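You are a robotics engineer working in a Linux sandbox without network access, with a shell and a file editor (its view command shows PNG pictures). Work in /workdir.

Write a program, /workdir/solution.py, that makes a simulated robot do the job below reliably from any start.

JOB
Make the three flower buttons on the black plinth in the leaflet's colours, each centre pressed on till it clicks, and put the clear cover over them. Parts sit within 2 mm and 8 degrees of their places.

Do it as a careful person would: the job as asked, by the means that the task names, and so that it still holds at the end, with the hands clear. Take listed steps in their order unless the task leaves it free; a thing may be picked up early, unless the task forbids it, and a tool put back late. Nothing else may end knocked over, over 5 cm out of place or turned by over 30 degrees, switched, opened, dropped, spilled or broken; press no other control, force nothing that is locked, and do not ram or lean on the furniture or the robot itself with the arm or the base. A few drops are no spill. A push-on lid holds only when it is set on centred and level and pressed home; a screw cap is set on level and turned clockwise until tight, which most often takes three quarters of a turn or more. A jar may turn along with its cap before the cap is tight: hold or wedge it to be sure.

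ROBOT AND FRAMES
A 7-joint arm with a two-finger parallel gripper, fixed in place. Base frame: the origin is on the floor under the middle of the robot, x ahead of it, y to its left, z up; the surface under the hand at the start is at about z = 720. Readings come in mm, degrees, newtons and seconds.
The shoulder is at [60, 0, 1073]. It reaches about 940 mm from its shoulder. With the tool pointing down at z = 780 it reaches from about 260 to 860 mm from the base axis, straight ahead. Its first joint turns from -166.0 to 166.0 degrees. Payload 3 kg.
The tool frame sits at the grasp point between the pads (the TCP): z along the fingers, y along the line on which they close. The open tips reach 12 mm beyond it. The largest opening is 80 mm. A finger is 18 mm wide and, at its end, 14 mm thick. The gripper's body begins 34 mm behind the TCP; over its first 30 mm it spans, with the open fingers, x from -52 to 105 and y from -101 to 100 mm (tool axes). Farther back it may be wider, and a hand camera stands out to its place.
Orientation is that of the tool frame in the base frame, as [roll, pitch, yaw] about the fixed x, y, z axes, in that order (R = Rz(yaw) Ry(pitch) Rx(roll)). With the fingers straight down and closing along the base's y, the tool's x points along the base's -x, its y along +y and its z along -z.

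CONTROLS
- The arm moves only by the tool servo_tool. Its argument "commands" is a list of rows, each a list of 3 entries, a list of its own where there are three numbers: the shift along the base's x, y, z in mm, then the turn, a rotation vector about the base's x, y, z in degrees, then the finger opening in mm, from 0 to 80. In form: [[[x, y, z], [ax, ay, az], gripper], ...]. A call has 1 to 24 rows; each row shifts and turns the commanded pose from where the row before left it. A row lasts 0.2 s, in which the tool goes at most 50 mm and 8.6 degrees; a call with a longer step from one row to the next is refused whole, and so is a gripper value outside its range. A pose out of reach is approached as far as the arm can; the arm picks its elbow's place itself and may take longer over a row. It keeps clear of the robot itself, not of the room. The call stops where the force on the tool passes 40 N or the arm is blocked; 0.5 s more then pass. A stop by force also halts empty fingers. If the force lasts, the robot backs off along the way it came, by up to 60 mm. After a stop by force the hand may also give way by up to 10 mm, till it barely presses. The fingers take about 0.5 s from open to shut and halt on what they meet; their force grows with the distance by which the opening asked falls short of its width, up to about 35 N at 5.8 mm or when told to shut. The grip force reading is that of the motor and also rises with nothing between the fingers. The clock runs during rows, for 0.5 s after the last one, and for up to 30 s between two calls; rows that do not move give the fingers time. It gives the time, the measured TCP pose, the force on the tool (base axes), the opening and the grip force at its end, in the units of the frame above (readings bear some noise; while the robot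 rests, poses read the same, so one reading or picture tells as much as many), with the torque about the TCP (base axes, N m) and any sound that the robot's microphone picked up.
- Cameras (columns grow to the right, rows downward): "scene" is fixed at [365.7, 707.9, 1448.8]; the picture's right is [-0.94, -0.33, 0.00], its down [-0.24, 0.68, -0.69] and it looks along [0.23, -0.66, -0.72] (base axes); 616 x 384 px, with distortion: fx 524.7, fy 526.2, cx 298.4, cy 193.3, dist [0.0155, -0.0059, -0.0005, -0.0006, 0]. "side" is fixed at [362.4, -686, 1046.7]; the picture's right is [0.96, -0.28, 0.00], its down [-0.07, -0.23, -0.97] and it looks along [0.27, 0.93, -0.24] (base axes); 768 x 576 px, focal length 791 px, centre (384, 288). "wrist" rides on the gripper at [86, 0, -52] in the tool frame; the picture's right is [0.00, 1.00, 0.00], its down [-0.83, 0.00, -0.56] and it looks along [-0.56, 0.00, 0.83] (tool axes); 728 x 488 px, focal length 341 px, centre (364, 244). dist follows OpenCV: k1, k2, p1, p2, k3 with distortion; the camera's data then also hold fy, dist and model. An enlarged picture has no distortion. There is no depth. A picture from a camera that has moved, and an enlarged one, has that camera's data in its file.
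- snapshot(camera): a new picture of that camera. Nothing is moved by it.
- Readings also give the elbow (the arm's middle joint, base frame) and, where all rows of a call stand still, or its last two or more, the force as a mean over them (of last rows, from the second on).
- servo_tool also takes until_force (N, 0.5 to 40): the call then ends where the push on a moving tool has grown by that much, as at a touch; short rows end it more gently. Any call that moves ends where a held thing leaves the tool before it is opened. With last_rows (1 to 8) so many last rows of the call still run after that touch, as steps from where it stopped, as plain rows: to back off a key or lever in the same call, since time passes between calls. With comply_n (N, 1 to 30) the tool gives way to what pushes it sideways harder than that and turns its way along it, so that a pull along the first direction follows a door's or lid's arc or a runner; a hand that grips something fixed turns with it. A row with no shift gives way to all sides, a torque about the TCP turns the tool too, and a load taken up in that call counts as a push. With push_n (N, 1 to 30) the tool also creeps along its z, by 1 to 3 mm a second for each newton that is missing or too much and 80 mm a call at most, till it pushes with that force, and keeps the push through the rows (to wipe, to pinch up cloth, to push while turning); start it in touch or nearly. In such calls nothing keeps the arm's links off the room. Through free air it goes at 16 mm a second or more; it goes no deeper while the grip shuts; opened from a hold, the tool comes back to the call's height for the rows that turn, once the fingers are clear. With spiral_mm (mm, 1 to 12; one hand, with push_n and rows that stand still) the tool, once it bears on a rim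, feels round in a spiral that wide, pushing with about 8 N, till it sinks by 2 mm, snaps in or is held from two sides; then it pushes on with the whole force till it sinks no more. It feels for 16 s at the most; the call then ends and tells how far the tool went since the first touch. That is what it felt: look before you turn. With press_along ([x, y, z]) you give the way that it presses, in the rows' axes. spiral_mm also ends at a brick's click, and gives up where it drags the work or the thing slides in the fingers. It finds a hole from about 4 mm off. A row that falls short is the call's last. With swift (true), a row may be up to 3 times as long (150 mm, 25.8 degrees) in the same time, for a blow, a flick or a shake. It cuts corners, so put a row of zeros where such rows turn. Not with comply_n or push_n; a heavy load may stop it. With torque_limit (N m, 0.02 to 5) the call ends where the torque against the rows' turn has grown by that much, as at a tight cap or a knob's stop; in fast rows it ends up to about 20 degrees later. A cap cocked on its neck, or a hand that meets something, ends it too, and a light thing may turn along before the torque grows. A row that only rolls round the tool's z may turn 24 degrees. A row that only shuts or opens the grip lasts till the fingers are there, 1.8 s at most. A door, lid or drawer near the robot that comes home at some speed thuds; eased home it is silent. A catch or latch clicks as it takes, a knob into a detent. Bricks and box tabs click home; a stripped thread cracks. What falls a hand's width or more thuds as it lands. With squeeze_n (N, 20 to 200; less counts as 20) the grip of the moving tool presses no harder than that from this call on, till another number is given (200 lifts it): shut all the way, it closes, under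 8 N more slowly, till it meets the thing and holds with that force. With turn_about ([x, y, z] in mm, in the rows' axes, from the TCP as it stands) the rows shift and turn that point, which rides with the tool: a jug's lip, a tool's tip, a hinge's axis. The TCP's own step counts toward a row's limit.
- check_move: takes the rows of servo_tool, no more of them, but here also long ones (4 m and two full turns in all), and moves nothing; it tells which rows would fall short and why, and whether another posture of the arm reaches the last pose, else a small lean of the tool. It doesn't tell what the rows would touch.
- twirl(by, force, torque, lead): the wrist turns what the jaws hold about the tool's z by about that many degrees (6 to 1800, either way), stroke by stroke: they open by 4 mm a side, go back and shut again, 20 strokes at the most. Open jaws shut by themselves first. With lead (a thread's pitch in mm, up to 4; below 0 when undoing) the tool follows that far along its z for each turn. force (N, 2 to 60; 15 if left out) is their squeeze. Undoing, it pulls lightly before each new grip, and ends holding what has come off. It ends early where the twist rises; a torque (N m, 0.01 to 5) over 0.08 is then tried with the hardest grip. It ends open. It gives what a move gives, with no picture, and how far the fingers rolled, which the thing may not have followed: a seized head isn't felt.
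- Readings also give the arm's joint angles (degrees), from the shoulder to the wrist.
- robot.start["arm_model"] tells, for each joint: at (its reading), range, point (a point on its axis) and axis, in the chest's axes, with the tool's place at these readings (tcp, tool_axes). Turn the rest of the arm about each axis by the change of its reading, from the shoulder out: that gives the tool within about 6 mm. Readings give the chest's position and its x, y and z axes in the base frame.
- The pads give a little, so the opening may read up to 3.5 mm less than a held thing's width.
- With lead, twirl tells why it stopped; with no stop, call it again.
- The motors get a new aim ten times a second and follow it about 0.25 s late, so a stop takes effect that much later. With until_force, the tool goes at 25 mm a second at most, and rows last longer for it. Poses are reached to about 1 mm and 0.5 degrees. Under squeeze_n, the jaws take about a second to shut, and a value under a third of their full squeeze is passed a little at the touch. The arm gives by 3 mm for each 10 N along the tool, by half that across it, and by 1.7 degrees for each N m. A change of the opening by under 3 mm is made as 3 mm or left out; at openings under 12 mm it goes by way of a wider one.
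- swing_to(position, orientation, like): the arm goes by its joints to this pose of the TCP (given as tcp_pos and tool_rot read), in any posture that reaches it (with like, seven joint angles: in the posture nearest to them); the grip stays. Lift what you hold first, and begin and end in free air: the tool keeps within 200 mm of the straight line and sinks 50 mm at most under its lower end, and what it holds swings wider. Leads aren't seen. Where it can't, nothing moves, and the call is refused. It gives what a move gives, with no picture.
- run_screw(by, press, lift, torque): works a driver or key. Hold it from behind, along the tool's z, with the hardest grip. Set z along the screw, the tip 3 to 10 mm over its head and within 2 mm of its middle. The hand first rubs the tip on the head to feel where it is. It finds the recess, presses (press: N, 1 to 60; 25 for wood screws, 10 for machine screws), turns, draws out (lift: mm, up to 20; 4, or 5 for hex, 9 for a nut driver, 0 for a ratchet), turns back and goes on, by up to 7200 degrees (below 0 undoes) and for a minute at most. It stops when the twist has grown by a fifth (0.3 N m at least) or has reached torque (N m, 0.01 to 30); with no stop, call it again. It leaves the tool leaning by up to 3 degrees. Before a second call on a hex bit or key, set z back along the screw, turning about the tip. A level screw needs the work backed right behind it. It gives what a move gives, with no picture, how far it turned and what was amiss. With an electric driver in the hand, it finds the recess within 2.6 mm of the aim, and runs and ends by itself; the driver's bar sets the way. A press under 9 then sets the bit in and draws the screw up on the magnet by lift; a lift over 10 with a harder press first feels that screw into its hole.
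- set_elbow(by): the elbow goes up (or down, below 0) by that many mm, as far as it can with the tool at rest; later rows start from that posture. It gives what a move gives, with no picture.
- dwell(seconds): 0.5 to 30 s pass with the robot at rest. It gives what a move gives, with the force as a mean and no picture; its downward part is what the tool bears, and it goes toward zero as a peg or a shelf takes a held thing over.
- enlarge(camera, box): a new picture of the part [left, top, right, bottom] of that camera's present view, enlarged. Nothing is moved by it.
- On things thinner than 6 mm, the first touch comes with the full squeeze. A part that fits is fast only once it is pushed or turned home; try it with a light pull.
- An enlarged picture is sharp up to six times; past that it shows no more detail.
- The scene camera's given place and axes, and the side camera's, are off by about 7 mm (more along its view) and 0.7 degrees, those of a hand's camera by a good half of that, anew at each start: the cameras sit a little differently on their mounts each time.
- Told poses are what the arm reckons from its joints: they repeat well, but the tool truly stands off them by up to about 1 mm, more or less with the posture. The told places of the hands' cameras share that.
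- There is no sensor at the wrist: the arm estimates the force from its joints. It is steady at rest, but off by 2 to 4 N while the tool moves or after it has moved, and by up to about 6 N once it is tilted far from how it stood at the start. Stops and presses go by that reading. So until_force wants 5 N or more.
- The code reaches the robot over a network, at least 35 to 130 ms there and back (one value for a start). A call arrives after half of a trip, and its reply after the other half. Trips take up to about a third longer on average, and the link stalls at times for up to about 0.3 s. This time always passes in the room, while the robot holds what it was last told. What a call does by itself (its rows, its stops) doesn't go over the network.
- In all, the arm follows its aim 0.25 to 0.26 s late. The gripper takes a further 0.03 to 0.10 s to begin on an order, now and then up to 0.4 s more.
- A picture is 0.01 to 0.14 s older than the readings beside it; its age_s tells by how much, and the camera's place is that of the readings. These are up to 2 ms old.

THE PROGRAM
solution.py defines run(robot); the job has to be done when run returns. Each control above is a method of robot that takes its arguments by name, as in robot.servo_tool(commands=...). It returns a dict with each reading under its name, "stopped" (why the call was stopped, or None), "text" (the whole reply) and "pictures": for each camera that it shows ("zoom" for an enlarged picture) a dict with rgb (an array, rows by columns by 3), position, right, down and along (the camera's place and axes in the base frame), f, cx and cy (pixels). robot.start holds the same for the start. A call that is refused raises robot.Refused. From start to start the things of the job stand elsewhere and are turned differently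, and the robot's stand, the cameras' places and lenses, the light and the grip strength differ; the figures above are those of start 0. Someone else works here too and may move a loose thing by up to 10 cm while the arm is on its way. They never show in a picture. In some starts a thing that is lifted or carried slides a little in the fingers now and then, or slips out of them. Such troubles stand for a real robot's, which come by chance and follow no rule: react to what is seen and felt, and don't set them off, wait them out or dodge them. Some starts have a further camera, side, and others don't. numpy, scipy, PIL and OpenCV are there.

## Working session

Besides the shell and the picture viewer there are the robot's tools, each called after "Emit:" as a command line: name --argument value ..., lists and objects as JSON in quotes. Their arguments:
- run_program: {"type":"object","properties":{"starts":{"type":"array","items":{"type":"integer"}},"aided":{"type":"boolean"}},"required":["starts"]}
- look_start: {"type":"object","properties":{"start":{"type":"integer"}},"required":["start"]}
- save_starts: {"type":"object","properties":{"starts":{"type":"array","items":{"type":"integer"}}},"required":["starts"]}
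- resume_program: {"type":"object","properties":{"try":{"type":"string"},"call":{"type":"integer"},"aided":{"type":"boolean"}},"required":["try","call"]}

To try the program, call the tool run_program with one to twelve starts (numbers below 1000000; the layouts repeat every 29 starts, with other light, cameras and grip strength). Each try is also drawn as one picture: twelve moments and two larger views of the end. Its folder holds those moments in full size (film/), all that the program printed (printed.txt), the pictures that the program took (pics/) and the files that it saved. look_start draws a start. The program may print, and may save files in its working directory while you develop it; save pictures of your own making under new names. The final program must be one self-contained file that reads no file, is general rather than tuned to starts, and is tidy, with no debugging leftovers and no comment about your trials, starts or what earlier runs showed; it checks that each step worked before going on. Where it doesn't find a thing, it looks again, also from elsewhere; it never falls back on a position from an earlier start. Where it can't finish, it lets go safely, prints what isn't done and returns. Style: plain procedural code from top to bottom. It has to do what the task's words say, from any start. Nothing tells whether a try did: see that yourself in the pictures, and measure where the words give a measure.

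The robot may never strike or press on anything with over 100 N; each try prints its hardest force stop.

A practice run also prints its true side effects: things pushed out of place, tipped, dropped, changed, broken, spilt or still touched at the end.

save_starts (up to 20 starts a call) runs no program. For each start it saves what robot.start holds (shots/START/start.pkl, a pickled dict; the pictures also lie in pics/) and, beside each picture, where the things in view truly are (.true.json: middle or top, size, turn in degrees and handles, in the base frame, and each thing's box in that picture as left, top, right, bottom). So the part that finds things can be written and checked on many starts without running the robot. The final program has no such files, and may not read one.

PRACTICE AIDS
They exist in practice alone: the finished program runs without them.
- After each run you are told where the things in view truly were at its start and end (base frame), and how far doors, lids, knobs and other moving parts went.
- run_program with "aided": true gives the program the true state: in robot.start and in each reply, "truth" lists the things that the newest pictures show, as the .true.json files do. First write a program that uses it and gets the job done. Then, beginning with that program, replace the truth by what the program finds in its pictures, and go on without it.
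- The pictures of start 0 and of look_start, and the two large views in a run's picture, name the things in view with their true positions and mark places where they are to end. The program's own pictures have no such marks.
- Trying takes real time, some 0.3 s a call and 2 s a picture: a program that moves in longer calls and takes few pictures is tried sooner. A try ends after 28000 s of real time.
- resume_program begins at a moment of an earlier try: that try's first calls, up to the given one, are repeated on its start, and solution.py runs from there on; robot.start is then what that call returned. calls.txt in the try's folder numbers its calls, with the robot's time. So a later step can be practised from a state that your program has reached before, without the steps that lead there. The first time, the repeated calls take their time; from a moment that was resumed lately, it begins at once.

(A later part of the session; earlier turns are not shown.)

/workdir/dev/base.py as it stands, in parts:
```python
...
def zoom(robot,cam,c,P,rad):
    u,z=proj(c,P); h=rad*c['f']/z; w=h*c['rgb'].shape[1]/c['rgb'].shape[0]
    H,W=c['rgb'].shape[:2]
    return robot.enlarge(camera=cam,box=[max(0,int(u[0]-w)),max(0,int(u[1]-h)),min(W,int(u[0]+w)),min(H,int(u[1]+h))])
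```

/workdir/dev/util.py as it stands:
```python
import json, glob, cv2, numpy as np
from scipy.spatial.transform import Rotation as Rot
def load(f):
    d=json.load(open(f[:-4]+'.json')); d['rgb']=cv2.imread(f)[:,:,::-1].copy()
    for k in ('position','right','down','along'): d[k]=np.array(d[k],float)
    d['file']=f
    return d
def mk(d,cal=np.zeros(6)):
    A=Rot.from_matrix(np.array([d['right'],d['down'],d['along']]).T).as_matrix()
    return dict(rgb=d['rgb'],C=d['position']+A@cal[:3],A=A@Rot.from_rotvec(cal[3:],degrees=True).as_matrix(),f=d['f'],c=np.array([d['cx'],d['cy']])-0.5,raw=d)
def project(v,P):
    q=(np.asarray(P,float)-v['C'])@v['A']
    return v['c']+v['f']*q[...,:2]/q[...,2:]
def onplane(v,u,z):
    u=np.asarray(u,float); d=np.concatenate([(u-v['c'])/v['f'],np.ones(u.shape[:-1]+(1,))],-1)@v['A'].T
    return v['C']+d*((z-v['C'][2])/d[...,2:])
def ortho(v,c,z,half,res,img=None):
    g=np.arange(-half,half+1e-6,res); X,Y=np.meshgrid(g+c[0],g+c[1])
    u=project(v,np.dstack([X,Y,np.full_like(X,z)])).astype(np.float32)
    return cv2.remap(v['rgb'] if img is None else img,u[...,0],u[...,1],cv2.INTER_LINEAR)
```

```bash
cd /workdir; cat > dev/meas2.py <<'E'
import sys; sys.path.insert(0,'dev')
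from util import *
from scipy.ndimage import map_coordinates, gaussian_filter1d
cal=np.array([-2.726,1.141,.487,.263,-.433,.39])
O=np.array([543.04,162.07,747.2]); Rz=Rot.from_euler('z',0.003).as_matrix()
def prof(v,A,D,T,L):
    g=np.log(cv2.cvtColor(v['rgb'],cv2.COLOR_RGB2GRAY).astype(np.float32)+8)
    s=np.arange(*L,0.1); t=np.linspace(-1,1,21)
    P=O+(np.array(A)+s[:,None,None]*np.array(D)+t[None,:,None]*np.array(T))@Rz.T
    u=project(v,P); p=map_coordinates(g,[u[...,1],u[...,0]],order=1,cval=np.nan).mean(1)
    d=gaussian_filter1d(p,2,order=1)*10
    return [(round(s[i],1),round(float(d[i]),2)) for i in range(1,len(s)-1) if abs(d[i])>abs(d[i-1]) and abs(d[i])>=abs(d[i+1]) and abs(d[i])>0.05]
for f in sorted(glob.glob('runs/007_start0/pics/*wrist.png'))[1:10]:
    v=mk(load(f),cal); c=(v['C']-O)@Rz
    print(f[-13:],np.round(c,1))
    print('  +y',prof(v,[0,0,0],[0,1,0],[20,0,0],(15,60)),'-y',prof(v,[0,0,0],[0,-1,0],[20,0,0],(15,60)))
    print('  +x',prof(v,[0,0,0],[1,0,0],[0,12,0],(70,115)),'-x',prof(v,[0,0,0],[-1,0,0],[0,12,0],(70,115)))
E
python3 dev/meas2.py | sed 's/np.float64//g'
```

```text
006_wrist.png [-85.3  -2.6 106.8]
  +y [((24.3), -0.15), ((36.3), -0.88), ((37.0), 0.86)] -y [((24.5), -0.14), ((36.6), -0.37), ((37.3), 1.24), ((37.9), -0.93)]
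  +x [((87.4), -0.13)] -x [((83.7), -1.59), ((84.6), 0.14), ((86.1), 0.12)]
016_wrist.png [-16.1  83.8 107.6]
  +y [((23.5), 0.07), ((24.4), -1.86), ((25.2), 0.07), ((26.0), -0.05), ((27.0), -0.14), ((27.8), 1.54), ((29.6), 0.08), ((31.0), 0.08), ((32.1), 0.08), ((33.5), 0.06), ((41.1), 0.06), ((42.5), -0.78), ((43.3), 0.06), ((47.0), -0.08), ((47.8), 1.25), ((49.3), 0.08), ((50.6), 0.07), ((51.8), 0.07)] -y [((24.6), -0.08), ((31.8), 0.68)]
  +x [((91.6), -0.28)] -x [((84.2), -0.54), ((85.0), 0.06), ((86.2), 0.09), ((87.2), 0.08), ((94.2), -0.14), ((94.9), 0.45)]
026_wrist.png [-85.9  -2.  107. ]
  +y [((24.5), -0.17), ((36.5), -0.87), ((37.2), 0.84)] -y [((24.2), -0.13), ((36.4), -0.37), ((37.1), 1.22), ((37.7), -0.92)]
  +x [((87.4), -0.06)] -x [((84.2), -1.65), ((85.2), 0.12), ((87.0), 0.12)]
036_wrist.png [  3.  -85.1 107. ]
  +y [((31.9), 0.59), ((43.4), -0.08), ((45.7), -0.18), ((47.7), 0.12), ((53.1), 0.05), ((57.0), 0.31)] -y [((24.4), -0.92), ((26.0), -0.08), ((27.2), -0.1), ((28.0), 0.78), ((29.9), 0.06), ((41.3), 0.13), ((42.6), -0.45), ((43.7), 0.99), ((44.5), -0.28), ((45.6), -0.19), ((46.1), 0.25), ((46.8), -0.07), ((47.5), -0.09), ((48.3), -0.17), ((48.9), 0.16), ((50.2), 0.12), ((52.8), 0.05)]
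  +x [((82.9), -0.06), ((92.6), -0.11), ((93.3), 0.2)] -x [((84.3), -0.44), ((85.1), 0.07), ((86.4), 0.06), ((87.1), 0.07), ((88.2), 0.06), ((92.9), -0.11), ((93.7), 0.47)]
046_wrist.png [ 85.5   2.1 107. ]
  +y [((24.5), -0.46), ((25.3), 0.06), ((26.7), 0.08), ((36.6), -0.25), ((37.4), 0.55), ((59.5), -0.07)] -y [((24.6), -0.37), ((36.3), -0.13), ((37.0), 0.74), ((37.7), -0.13)]
  +x [((82.5), -0.09), ((83.3), -0.31), ((85.0), 0.05)] -x [((88.5), 0.61), ((89.6), -0.06)]
056_wrist.png [ 85.4   2.2 171.9]
  +y [((24.7), -0.38), ((25.7), 0.06), ((27.4), 0.07), ((28.7), 0.05), ((37.7), -0.29), ((38.5), 0.45)] -y [((24.4), -0.34), ((25.4), 0.05), ((37.1), -0.15), ((37.9), 0.58), ((38.7), -0.07)]
  +x [((82.4), -0.06), ((83.3), -0.26)] -x [((84.2), -0.14), ((93.0), 0.31)]
066_wrist.png [  3.2 -85.7 172.7]
  +y [((24.7), -0.1), ((34.1), -0.12), ((34.9), 0.46), ((53.1), -0.06), ((55.5), -0.09), ((58.1), 0.14)] -y [((24.3), -1.02), ((25.3), 0.07), ((26.7), 0.79), ((29.3), 0.06), ((41.3), -0.62), ((42.3), 0.83), ((43.4), -0.13), ((44.1), 0.15), ((45.2), -0.13), ((46.4), 0.07), ((47.5), 0.1), ((48.8), 0.06), ((49.7), 0.06)]
  +x [((83.1), -0.06), ((95.2), -0.18), ((95.9), 0.18)] -x [((83.9), -0.55), ((85.0), 0.08), ((86.4), 0.06), ((87.8), 0.09), ((95.1), -0.25), ((95.9), 0.24), ((100.0), 0.05)]
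076_wrist.png [-84.6  -2.9 172.2]
  +y [((24.5), -0.19), ((37.4), -0.71), ((38.3), 0.63)] -y [((24.3), -0.14), ((37.2), -0.29), ((38.1), 1.24), ((39.0), -0.99), ((40.1), 0.06)]
  +x [((91.8), -0.18)] -x [((84.0), -2.47), ((84.7), 0.38), ((85.4), 0.28), ((86.3), 0.24), ((87.4), 0.28)]
086_wrist.png [-16.5  83.2 172.4]
  +y [((23.6), 0.08), ((24.6), -1.69), ((25.6), 0.08), ((26.7), 1.21), ((29.0), 0.09), ((30.2), 0.08), ((41.5), -0.79), ((42.3), 0.14), ((44.3), -0.09), ((45.2), 0.87), ((48.2), 0.08), ((49.1), 0.07), ((50.2), 0.07)] -y [((24.5), -0.14), ((34.6), 0.47)]
  +x [((94.3), -0.23), ((95.1), 0.07)] -x [((83.9), -0.7), ((84.9), 0.12), ((86.5), 0.1), ((88.5), 0.07), ((89.3), 0.08), ((95.9), -0.29), ((96.7), 0.12), ((99.8), 0.08), ((101.5), 0.06)]
```

```bash
cd /workdir
cat > dev/p1_geom.py <<'E'
"""Make three flower buttons on the plinth as the leaflet shows and put the clear cover over them.

Lengths are in mm and angles in degrees. A pose is a 4 x 4 matrix into the base frame.
"""
import cv2
import numpy as np
from scipy.ndimage import gaussian_filter1d
from scipy.optimize import least_squares
from scipy.spatial.transform import Rotation

TABLE = 720.0

# The plinth's frame: origin in the mouth of the middle hole, x along the row, the label on the -y side.
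PLINTH_TOP = 27.0
SEATS = (-55.0, 0.0, 55.0)
STEP = (83.5, 24.5, 6.0)
BASE = (100.0, 40.0)
HOLE_RADIUS = 5.6

# A back's origin is the middle of its disc's upper face, a ring's its middle (a petal along x),
# a centre's the middle of its underside and the cover's the middle of its top.
DISC_RADIUS, POST_RADIUS, POST_HEIGHT, SHANK_RADIUS, BACK_FOOT = 12.0, 3.5, 11.0, 4.9, 9.0
TIPPED = 38.0
PETALS = {"large": (12.35, 8.65), "small": (8.9, 6.1)}
RING_ON_PEG = 22.5
CENTRE_PROFILE = ((7.5, 0.0), (7.5, 6.2), (7.1, 7.4), (6.1, 8.5), (4.4, 9.4), (2.3, 9.9), (0.1, 10.0))
COVER = (87.5, 28.5, 34.0)

TIP = 12.0
SHOULDER = np.array([60.0, 0.0, 1073.0])

state = {}


# ---------------------------------------------------------------- geometry

def shift(x=0.0, y=0.0, z=0.0):
    pose = np.eye(4)
    pose[:3, 3] = x, y, z
    return pose


def turn(x=0.0, y=0.0, z=0.0):
    """The pose of a rotation vector."""
    pose = np.eye(4)
    pose[:3, :3] = Rotation.from_rotvec([x, y, z], degrees=True).as_matrix()
    return pose


def inverse(pose):
    return np.linalg.inv(pose)


def apply(pose, points):
    return np.asarray(points, float) @ pose[:3, :3].T + pose[:3, 3]


def nudged(pose, change):
    """The pose shifted by change[:3] and turned about its own origin by change[3:], in base axes."""
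    result = turn(*change[3:]) @ pose
    result[:3, 3] = pose[:3, 3] + change[:3]
    return result


def difference(start, end):
    """The change that nudges one pose into another."""
    rotation = Rotation.from_matrix(end[:3, :3] @ start[:3, :3].T).as_rotvec(degrees=True)
    return np.r_[end[:3, 3] - start[:3, 3], rotation]


def direction(angle):
    angle = np.radians(angle)
    return np.stack([np.cos(angle), np.sin(angle), np.zeros_like(angle)], -1)


def bearing(vector):
    return float(np.degrees(np.arctan2(vector[1], vector[0])))


def wrapped(angle, period=360.0):
    return (angle + period / 2) % period - period / 2


def unit(vectors):
    return vectors / (np.linalg.norm(vectors, axis=-1, keepdims=True) + 1e-12)


def apart(a, b):
    """The level distance between two poses."""
    return float(np.linalg.norm(a[:2, 3] - b[:2, 3]))


def tilt_of(pose):
    return float(np.degrees(np.arccos(np.clip(abs(pose[2, 2]), 0, 1))))


def lean_onto(axis):
    """The rotation vector that takes the vertical onto this axis."""
    normal = np.cross([0.0, 0.0, 1.0], axis)
    return unit(normal) * np.degrees(np.arctan2(np.linalg.norm(normal), axis[2]))


def tool_pose(place, heading, lean=(0.0, 0.0, 0.0)):
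    """Fingers down with the hand camera looking toward the heading, then leant."""
    return shift(*place) @ turn(*lean) @ turn(z=heading) @ turn(y=180.0)


def tool_angles(pose):
    """Heading and lean of a tool pose, the heading counted within the wrist's range."""
    lean = lean_onto(-pose[:3, 2])
    heading = bearing(-(turn(*-lean) @ pose)[:3, 0])
    middle = bearing(pose[:3, 3]) + 45.0
    return middle + wrapped(heading - middle), lean


E
cat > dev/p2_vision.py <<'E'
# ---------------------------------------------------------------- pictures

def told_pose(picture):
    pose = shift(*picture["position"])
    axes = np.column_stack([picture["right"], picture["down"], picture["along"]])
    pose[:3, :3] = Rotation.from_matrix(axes).as_matrix()
    return pose


def mount_pose(error):
    return shift(*error[:3]) @ turn(*error[3:])


def hand_view(picture):
    """A picture of the hand camera, with the camera's true pose and the fingers that stand in it."""
    told = told_pose(picture)
    return {"rgb": np.ascontiguousarray(picture["rgb"]), "told": told, "pose": told @ state["mount"],
            "f": picture["f"], "middle": np.array([picture["cx"], picture["cy"]]) - 0.5,
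            "tool": state["tool"], "opening": state["opening"]}


def project(view, points):
    local = (np.asarray(points, float) - view["pose"][:3, 3]) @ view["pose"][:3, :3]
    return view["middle"] + view["f"] * local[..., :2] / np.maximum(local[..., 2:], 1.0)


def pixels_per_mm(view, point):
    return view["f"] / max((point - view["pose"][:3, 3]) @ view["pose"][:3, 2], 1.0)


def sample(image, pixels):
    """The image at these pixels, which may have any shape."""
    flat = pixels.reshape(-1, 2).astype(np.float32)
    padded = np.resize(flat, (-(-len(flat) // 1024), 1024, 2))
    values = cv2.remap(image, padded, None, cv2.INTER_LINEAR, borderMode=cv2.BORDER_REPLICATE)
    return values.reshape(-1, *image.shape[2:])[:len(flat)].reshape(pixels.shape[:-1] + image.shape[2:])


def finger_boxes(opening):
    """Boxes (low corner, high corner) in the tool frame that the fingers fill."""
    inner = opening / 2
    one = [((-9, inner, -8), (9, inner + 14.5, 7.5)), ((-6.5, inner, 7.5), (6.5, inner + 14.5, TIP)),
           ((-10, inner + 9, -18), (10, inner + 21, -8)), ((-11, inner + 12, -34), (11, inner + 27, -18))]
    other = [((low[0], -high[1], low[2]), (high[0], -low[1], high[2])) for low, high in one]
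    return np.array(one + other, float)


def in_sight(view, points, margin=0.8):
    """Which points lie in the picture and are not behind a finger."""
    pixels = project(view, points)
    rows, columns = view["rgb"].shape[:2]
    seen = (pixels > 3).all(-1) & (pixels < [columns - 4, rows - 4]).all(-1)
    into_tool = inverse(view["tool"])
    eye = apply(into_tool, view["pose"][:3, 3])
    rays = apply(into_tool, points) - eye + 1e-9
    for low, high in finger_boxes(view["opening"]):
        a, b = (low - margin - eye) / rays, (high + margin - eye) / rays
        enter, leave = np.minimum(a, b).max(-1), np.maximum(a, b).min(-1)
        seen &= ~((enter < leave) & (enter < 1.0))
    return seen


def tones(view, kind):
    """Log brightness and two colour shares, weighted for the edges of this kind of thing."""
    if "tones" not in view:
        rgb = cv2.GaussianBlur(view["rgb"].astype(np.float32), (0, 0), 0.8) + 10.0
        total = rgb.sum(2)
        view["tones"] = np.dstack([np.log(total), (rgb[..., 0] - rgb[..., 1]) / total,
                                   (rgb[..., 1] - rgb[..., 2]) / total])
    weights = (0.35, 4.0, 4.0) if kind in PETALS else (1.0, 1.5, 1.5)
    return view["tones"] * np.float32(weights)


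def edge_field(image, blur, faint):
    """Per pixel the doubled angle of the edge's normal as a vector, near 1 long where the edge is clear."""
    smooth = cv2.GaussianBlur(image, (0, 0), blur)
    gx, gy = (cv2.Sobel(smooth, cv2.CV_32F, a, 1 - a, scale=blur / 8).reshape(*image.shape[:2], -1) for a in (1, 0))
    xx, yy, xy = (gx * gx).sum(2), (gy * gy).sum(2), (gx * gy).sum(2)
    return np.dstack([xx - yy, 2 * xy]) / (xx + yy + faint ** 2)[..., None]


def doubled(normals):
    return np.stack([normals[..., 0] ** 2 - normals[..., 1] ** 2, 2 * normals[..., 0] * normals[..., 1]], -1)


# ---------------------------------------------------------------- outlines of the things
# Each gives, in the thing's frame and for an eye in that frame, rows of:
# a point on an edge, the edge's direction, and +1, -1 or 0 where its left is brighter, darker or either.

def circle(radius, z, count, sign=0.0, x=0.0):
    angles = np.arange(count) * 360.0 / count
    return np.c_[radius * direction(angles) + [x, 0, z], direction(angles + 90), np.full(count, sign)]


def line(start, end, spacing, sign=0.0, trim=0.0):
    start, end = np.array(start, float), np.array(end, float)
    length = np.linalg.norm(end - start)
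    count = max(int(round((length - 2 * trim) / spacing)), 1)
    along = trim + (np.arange(count) + 0.5) / count * (length - 2 * trim)
    way = unit(end - start)
    return np.c_[start + along[:, None] * way, np.tile(way, (count, 1)), np.full(count, sign)]


def rectangle(half_x, half_y, z, spacing, trim=3.0):
    corners = [(half_x, -half_y, z), (half_x, half_y, z), (-half_x, half_y, z), (-half_x, -half_y, z)]
    return np.vstack([line(corners[i], corners[(i + 1) % 4], spacing, trim=trim) for i in range(4)])


def behind_cylinder(points, eye, radius, low, high):
    """Which points an upright cylinder about the z axis hides from the eye."""
    rays = eye - points
    heights = np.linspace(low, high, 8)[:, None]
    part = (heights - points[:, 2]) / np.where(abs(rays[:, 2]) < 1e-6, 1e-6, rays[:, 2])
    crossing = points[:, :2] + part[..., None] * rays[:, :2]
    return ((part > 0) & (np.linalg.norm(crossing, axis=-1) < radius)).any(0)


def post_outline(eye, bare_from):
    side = POST_RADIUS * direction(bearing(eye) + 90.0)
    edges = [circle(2.5, POST_HEIGHT, 20, 1.0)]
    if np.hypot(*eye[:2]) > 0.4 * abs(eye[2]):
        edges += [line(s * side + [0, 0, bare_from + 0.5], s * side + [0, 0, POST_HEIGHT - 1.8], 0.8) for s in (1, -1)]
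    return np.vstack(edges)


def back_outline(eye):
    if eye[2] < 0:
        rim = circle(DISC_RADIUS, -2.0, 72, -1.0)
        rim = rim[~behind_cylinder(rim[:, :3], eye, SHANK_RADIUS + 0.7, -BACK_FOOT, -2.5)]
        return np.vstack([rim, circle(SHANK_RADIUS - 0.6, -BACK_FOOT, 20)])
    rim = circle(DISC_RADIUS, 0.0, 72, 1.0)
    rim = rim[~behind_cylinder(rim[:, :3], eye, POST_RADIUS + 0.7, 0.5, POST_HEIGHT)]
    return np.vstack([rim, post_outline(eye, 0.0)])


def ring_outline(eye, kind):
    offset, radius = PETALS[kind]
    rounding = 1.4
    petals = np.repeat(np.arange(5) * 72.0, 17)
    angles = petals + np.tile(np.linspace(-72, 72, 17), 5)
    spine = offset * direction(petals) + (radius - rounding) * direction(angles)
    along = direction(angles + 90)
    outward = unit(np.cross(along, eye - spine)) * np.sign(eye[2])
    return np.c_[spine + rounding * outward, along, np.zeros(len(spine))]


def centre_outline(eye):
    surface = np.vstack([circle(radius, z, 48)[:, :3] for radius, z in CENTRE_PROFILE])
    ahead = unit(np.array([0, 0, 5.0]) - eye)
    right = unit(np.cross(ahead, [0.3, 0.2, 1.0]))
    rays = surface - eye
    flat = 100 * np.c_[rays @ right, rays @ np.cross(ahead, right)] / (rays @ ahead)[:, None]
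    order = cv2.convexHull(flat.astype(np.float32), returnPoints=False)[:, 0]
    order = np.r_[order, order[0]]
    run = np.r_[0, np.cumsum(np.linalg.norm(np.diff(flat[order], axis=0), axis=1))]
    steps = np.linspace(0, run[-1], 64, endpoint=False)
    points = np.column_stack([np.interp(steps, run, surface[order, axis]) for axis in range(3)])
    return np.c_[points, unit(np.roll(points, -1, 0) - np.roll(points, 1, 0)), np.zeros(len(points))]


def plinth_outline(eye):
    """The step's upper edges and the holes, without what the parts already set on it hide."""
    edges = [rectangle(STEP[0], STEP[1], 0.0, 3.0)]
    edges += [circle(HOLE_RADIUS, 0.0, 36, -1.0, x) for x, stack in zip(SEATS, state["stacks"]) if not stack]
    edges = np.vstack(edges)
    for x, stack in zip(SEATS, state["stacks"]):
        for radius, top in ((13.0, 2.0), (22.0, 5.0), (16.0, 8.0), (8.5, 18.0))[:len(stack)]:
            edges = edges[~behind_cylinder(edges[:, :3] - [x, 0, 0], eye - [x, 0, 0], radius, 0.1, top)]
    return edges


def cover_outline(eye):
    half_x, half_y, height = COVER
    edges = [rectangle(half_x, half_y, 0.0, 2.5), rectangle(half_x, half_y, -height, 2.5)]
    return np.vstack(edges)


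def outline(kind, eye):
    if kind in PETALS:
        return ring_outline(eye, kind)
    return {"back": back_outline, "centre": centre_outline, "plinth": plinth_outline, "cover": cover_outline}[kind](eye)


def visible_outline(view, kind, pose):
    """Points of the thing's outline that the view shows: own frame, pixels, pixel normals and signs."""
    edges = outline(kind, apply(inverse(pose), view["pose"][:3, 3]))
    edges = edges[in_sight(view, apply(pose, edges[:, :3]))]
    pixels = project(view, apply(pose, edges[:, :3]))
    along = unit(project(view, apply(pose, edges[:, :3] + 0.1 * edges[:, 3:6])) - pixels)
    return edges[:, :3], pixels, np.c_[along[:, 1], -along[:, 0]], edges[:, 6]


# ---------------------------------------------------------------- fitting outlines to pictures

def field_of(view, kind, point, blur):
    blur = round(max(blur * pixels_per_mm(view, point), 1.0) * 2) / 2
    key = ("field", kind in PETALS, blur)
    if key not in view:
        view[key] = edge_field(tones(view, kind), blur, 0.012)
    return view[key]


def agreement(views, kind, pose):
    """From 0 to 1: how well the pictures' edges run along the thing's outline."""
    votes = []
    for view in views:
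        _, pixels, normals, _ = visible_outline(view, kind, pose)
        if len(pixels):
            votes.append((sample(field_of(view, kind, pose[:3, 3], 0.15), pixels) * doubled(normals)).sum(1))
    votes = np.concatenate(votes) if votes else np.zeros(0)
    return float(votes.sum() / max(len(votes), 20))


def best_shift(views, kind, pose, span, step=0.5):
    """The level shift within the span at which the outline meets most edges: (score, pose)."""
    offsets = np.arange(-span, span + 0.01, step)
    grid = np.stack(np.meshgrid(offsets, offsets, [0.0]), -1).reshape(-1, 3)
    total, count = np.zeros(len(grid)), 0
    for view in views:
        points, _, normals, _ = visible_outline(view, kind, pose)
        if len(points):
            pixels = project(view, apply(pose, points)[None] + grid[:, None])
            total += (sample(field_of(view, kind, pose[:3, 3], 0.7 * step), pixels) * doubled(normals)).sum((1, 2))
            count += len(points)
    best = int(np.argmax(total))
    return total[best] / max(count, 20), shift(*grid[best]) @ pose


def find_edges(view, kind, pose, reach):
    """The picture's edges within reach of the outline: own points, found pixels, normals, px per mm, weights."""
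    points, pixels, normals, signs = visible_outline(view, kind, pose)
    scale = pixels_per_mm(view, pose[:3, 3])
    if not len(points):
        return points, pixels, normals, scale, signs
    reach = max(reach * scale, 2.5)
    across = np.linspace(-1.25, 1.25, 51) * reach
    along = np.linspace(-1, 1, 5) * max(0.3 * scale, 1.0)
    spots = (pixels[:, None, None] + across[None, :, None, None] * normals[:, None, None]
             + along[None, None, :, None] * (normals[:, ::-1] * [1, -1])[:, None, None])
    spacing = across[1] - across[0]
    blur = max(1.0, 0.08 * scale, 0.08 * reach) / spacing
    slope = gaussian_filter1d(sample(tones(view, kind), spots).mean(2), blur, axis=1, order=1, mode="nearest") * blur
    strength = np.linalg.norm(slope, axis=2) * (signs[:, None] * slope[..., 0] >= 0)
    peaks = np.zeros_like(strength)
    peaks[:, 1:-1] = strength[:, 1:-1] * (strength[:, 1:-1] >= np.maximum(strength[:, :-2], strength[:, 2:]))
    index = np.clip(np.argmax(peaks * np.exp(-(across / reach) ** 2), 1), 1, len(across) - 2)
    before, peak, after = (strength[np.arange(len(index)), index + k] for k in (-1, 0, 1))
    fine = np.clip(0.5 * (after - before) / np.maximum(2 * peak - before - after, 1e-9), -0.5, 0.5)
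    weights = peak ** 2 / (peak ** 2 + 0.012 ** 2) * (index > 1)
    return points, pixels + normals * (across[index] + fine * spacing)[:, None], normals, scale, weights


def edge_misses(view, pose, edges):
    points, pixels, normals, scale, _ = edges
    return ((project(view, apply(pose, points)) - pixels) * normals).sum(1) / scale


def fit(views, kind, pose, slack, reaches=(1.5, 0.8, 0.5, 0.4), prior=None):
    """The pose at which the outline lies on the edges. The slack says how far it may be from the prior."""
    prior = pose if prior is None else prior
    slack = np.array(slack, float)
    for reach in reaches:
        edges = [find_edges(view, kind, pose, reach) for view in views]
        weights = np.concatenate([e[4] for e in edges])
        for _ in range(4):
            trials = [pose] + [nudged(pose, 0.01 * row) for row in np.eye(6)]
            misses = np.array([np.concatenate([edge_misses(v, trial, e) for v, e in zip(views, edges)]) for trial in trials])
            slopes = (misses[1:] - misses[0]) / 0.01
            trust = weights / (1 + (misses[0] / (0.3 * reach)) ** 2) ** 2 / 0.3 ** 2
            normal = (slopes * trust) @ slopes.T + np.diag(slack ** -2)
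            pull = (slopes * trust) @ misses[0] + difference(prior, pose) / slack ** 2
            pose = nudged(pose, -np.linalg.solve(normal, pull))
    return pose


def best_fit(views, kind, guesses, span, slack, step=0.5):
    """Try each guess within the span and fit the most promising ones: (agreement, pose)."""
    ranked = sorted((best_shift(views, kind, guess, span, step) for guess in guesses), key=lambda pair: -pair[0])
    poses = [fit(views, kind, pose, slack) for score, pose in ranked[:3] if score >= 0.75 * ranked[0][0]] or [guesses[0]]
    return max(((agreement(views, kind, pose), pose) for pose in poses), key=lambda pair: pair[0])


def solve_mount(views, plinth, height):
    """The hand camera's error on its mount and the plinth's pose, from views of it at a known height."""
    error, misses = np.zeros(6), np.zeros(1)
    poses = [best_fit([view], "plinth", [plinth @ turn(z=a) for a in (-2, -1, 0, 1, 2)], 14,
                      (5, 5, 4, 0.5, 0.5, 2), 1.0)[1] for view in views]
    for reach in (0.8, 0.6, 0.5):
        edges = [find_edges(view, "plinth", pose, reach) for view, pose in zip(views, poses)]

        def residuals(values):
            mount, pose = mount_pose(values[:6]), nudged(plinth, values[6:])
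            rows = [edge_misses({**v, "pose": v["told"] @ mount}, pose, e) * np.sqrt(e[4]) for v, e in zip(views, edges)]
            priors = np.r_[values[:3] / 4.0, values[3:6] / 0.5, (pose[2, 3] - height) / 0.01, lean_onto(pose[:3, 2])[:2] / 0.05]
            return np.concatenate(rows + [0.2 * priors])

        solution = least_squares(residuals, np.r_[error, 0, 0, height - plinth[2, 3], 0, 0, 0], loss="soft_l1", f_scale=0.2)
        error, plinth, misses = solution.x[:6], nudged(plinth, solution.x[6:]), solution.fun
        for view in views:
            view["pose"] = view["told"] @ mount_pose(error)
        poses = [fit([view], "plinth", plinth, (1, 1, 0.3, 0.1, 0.1, 0.3)) for view in views]
    return error, plinth, max(apart(pose, plinth) for pose in poses)


E
cat > dev/off.py <<'E'
# offline helpers: load the program's functions and saved pictures
import sys, json, glob, os, pickle, time, cv2, numpy as np
for _f in sorted(glob.glob('/workdir/dev/p[0-9]_*.py')): exec(compile(open(_f).read(),_f,'exec'))
np.set_printoptions(precision=2,suppress=True,linewidth=170)
NOM=np.eye(4); NOM[:3,:3]=Rotation.from_matrix(np.array([[0,1,0],[-.827,0,-.562],[-.562,0,.827]]).T).as_matrix(); NOM[:3,3]=[86.5,0,-52.5]
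state.update(mount=np.eye(4),stacks=[[],[],[]])
def loadv(f,opening=80):
    d=json.load(open(f[:-4]+'.json')); d['rgb']=cv2.imread(f)[:,:,::-1].copy()
    state['tool']=told_pose(d)@inverse(NOM); state['opening']=opening
    v=hand_view(d); v['file']=f; return v
def draw(view,kind,pose,im=None,col=(0,255,0)):
    im=view['rgb'].copy() if im is None else im
    for u in visible_outline(view,kind,pose)[1]: cv2.circle(im,tuple(np.round(u*16).astype(int).tolist()),20,col,-1,cv2.LINE_AA,4)
    return im
def sheet(ims,out,cols=3,w=480,labels=None):
    t=[]
    for i,im in enumerate(ims):
        im=cv2.resize(im,(w,int(w*im.shape[0]/im.shape[1])),interpolation=cv2.INTER_AREA)
        if labels: cv2.putText(im,str(labels[i]),(3,14),0,0.45,(255,255,0),1)
        t.append(im)
    h=max(i.shape[0] for i in t); t=[np.vstack([i,np.zeros((h-i.shape[0],w,3),np.uint8)]) for i in t]
    while len(t)%cols: t.append(np.zeros_like(t[0]))
    cv2.imwrite(out,np.vstack([np.hstack(t[i:i+cols]) for i in range(0,len(t),cols)])[:,:,::-1])
def show(p): return '%s yaw %.1f tilt %.1f'%(p[:3,3],bearing(p[:3,0]),tilt_of(p))
E
cat > dev/t1.py <<'E'
exec(open('/workdir/dev/off.py').read())
vs=[loadv(f) for f in sorted(glob.glob('runs/007_start0/pics/*zoom.png'))]
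vs=[v for v in vs if v['f']<900]
print(len(vs),[round(v['f']) for v in vs])
for sel in ([0,1,3,4,5,6,7,8,9,10,11,12],[0,1,3,4],[1,3,4,7],[5,6,7,8],[0,3,8]):
    w=[{**vs[i],'pose':vs[i]['told']} for i in sel]
    t=time.time(); e,p,m=solve_mount(w,shift(544,162,747),747.1); print(sel,e,show(p),round(m,2),round(time.time()-t,1))
    if len(sel)>8: E,P=e,p; print([ (difference(p,fit([v],'plinth',p,(1,1,.3,.1,.1,.3)))[:3],round(agreement([v],'plinth',p),2)) for v in w]); W=w
state['mount']=mount_pose(E)
ims=[draw(W[1],'plinth',P),draw(W[0],'plinth',P)]
D='runs/004_start0/pics/'
for f,k,g in [('011','back',shift(639,46,729)),('016','back',shift(639,46,729)),('020','small',shift(603,269,742.5)),('022','large',shift(598,338,742.5))]:
    v=loadv(D+f+'_zoom.png'); t=time.time()
    s,p=best_fit([v],k,[g@turn(z=a) for a in (range(0,72,6) if k in PETALS else [0])],6,(3,3,3,3,3,10)); print(k,round(s,2),show(p),round(time.time()-t,1)); ims.append(draw(v,k,p))
sheet(ims,'dev/m.png')
E
python3 dev/t1.py
```

```text
13 [515, 517, 518, 513, 513, 713, 719, 717, 717, 450, 592, 547, 594]
[0, 1, 3, 4, 5, 6, 7, 8, 9, 10, 11, 12] [-2.72  0.85  0.56  0.22 -0.43  0.38] [542.83 162.13 747.1 ] yaw 0.2 tilt 0.2 0.28 3.8
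[(array([ 0.05, -0.08, -0.26]), 0.8), (array([-0.11, -0.  ,  0.18]), 0.73), (array([-0.27, -0.04,  0.13]), 0.75), (array([ 0.04, -0.16,  0.14]), 0.82), (array([-0.18,  0.11,  0.17]), 0.89), (array([-0.07,  0.07,  0.09]), 0.82), (array([-0.11,  0.07, -0.13]), 0.88), (array([-0.12,  0.11, -0.05]), 0.81), (array([-0.1 ,  0.09, -0.14]), 0.81), (array([-0.13,  0.07, -0.07]), 0.81), (array([ 0.15, -0.24, -0.3 ]), 0.79), (array([ 0.15,  0.04, -0.12]), 0.92)]
[0, 1, 3, 4] [-4.33  0.81  0.66  0.19  0.16 -0.51] [542.85 162.02 747.1 ] yaw 1.3 tilt 0.2 0.23 1.3
[1, 3, 4, 7] [-3.98  0.65  0.77  0.13 -0.   -0.19] [542.82 162.09 747.1 ] yaw 0.9 tilt 0.2 0.18 1.2
[5, 6, 7, 8] [-4.24  1.24  0.67  0.31  0.13 -0.39] [542.82 162.21 747.1 ] yaw 1.1 tilt 0.2 0.3 1.2
[0, 3, 8] [-3.31  0.42  0.62  0.05 -0.2  -0.1 ] [542.75 162.08 747.1 ] yaw 0.8 tilt 0.2 0.21 0.9
back 0.96 [637.76  45.8  729.62] yaw 0.1 tilt 0.1 0.1
back 0.96 [638.    45.4  729.24] yaw -0.6 tilt 0.1 0.1
small 1.0 [602.13 269.03 741.52] yaw 50.1 tilt 0.2 0.1
large 0.99 [598.11 339.5  741.82] yaw 57.0 tilt 0.2 0.1
```

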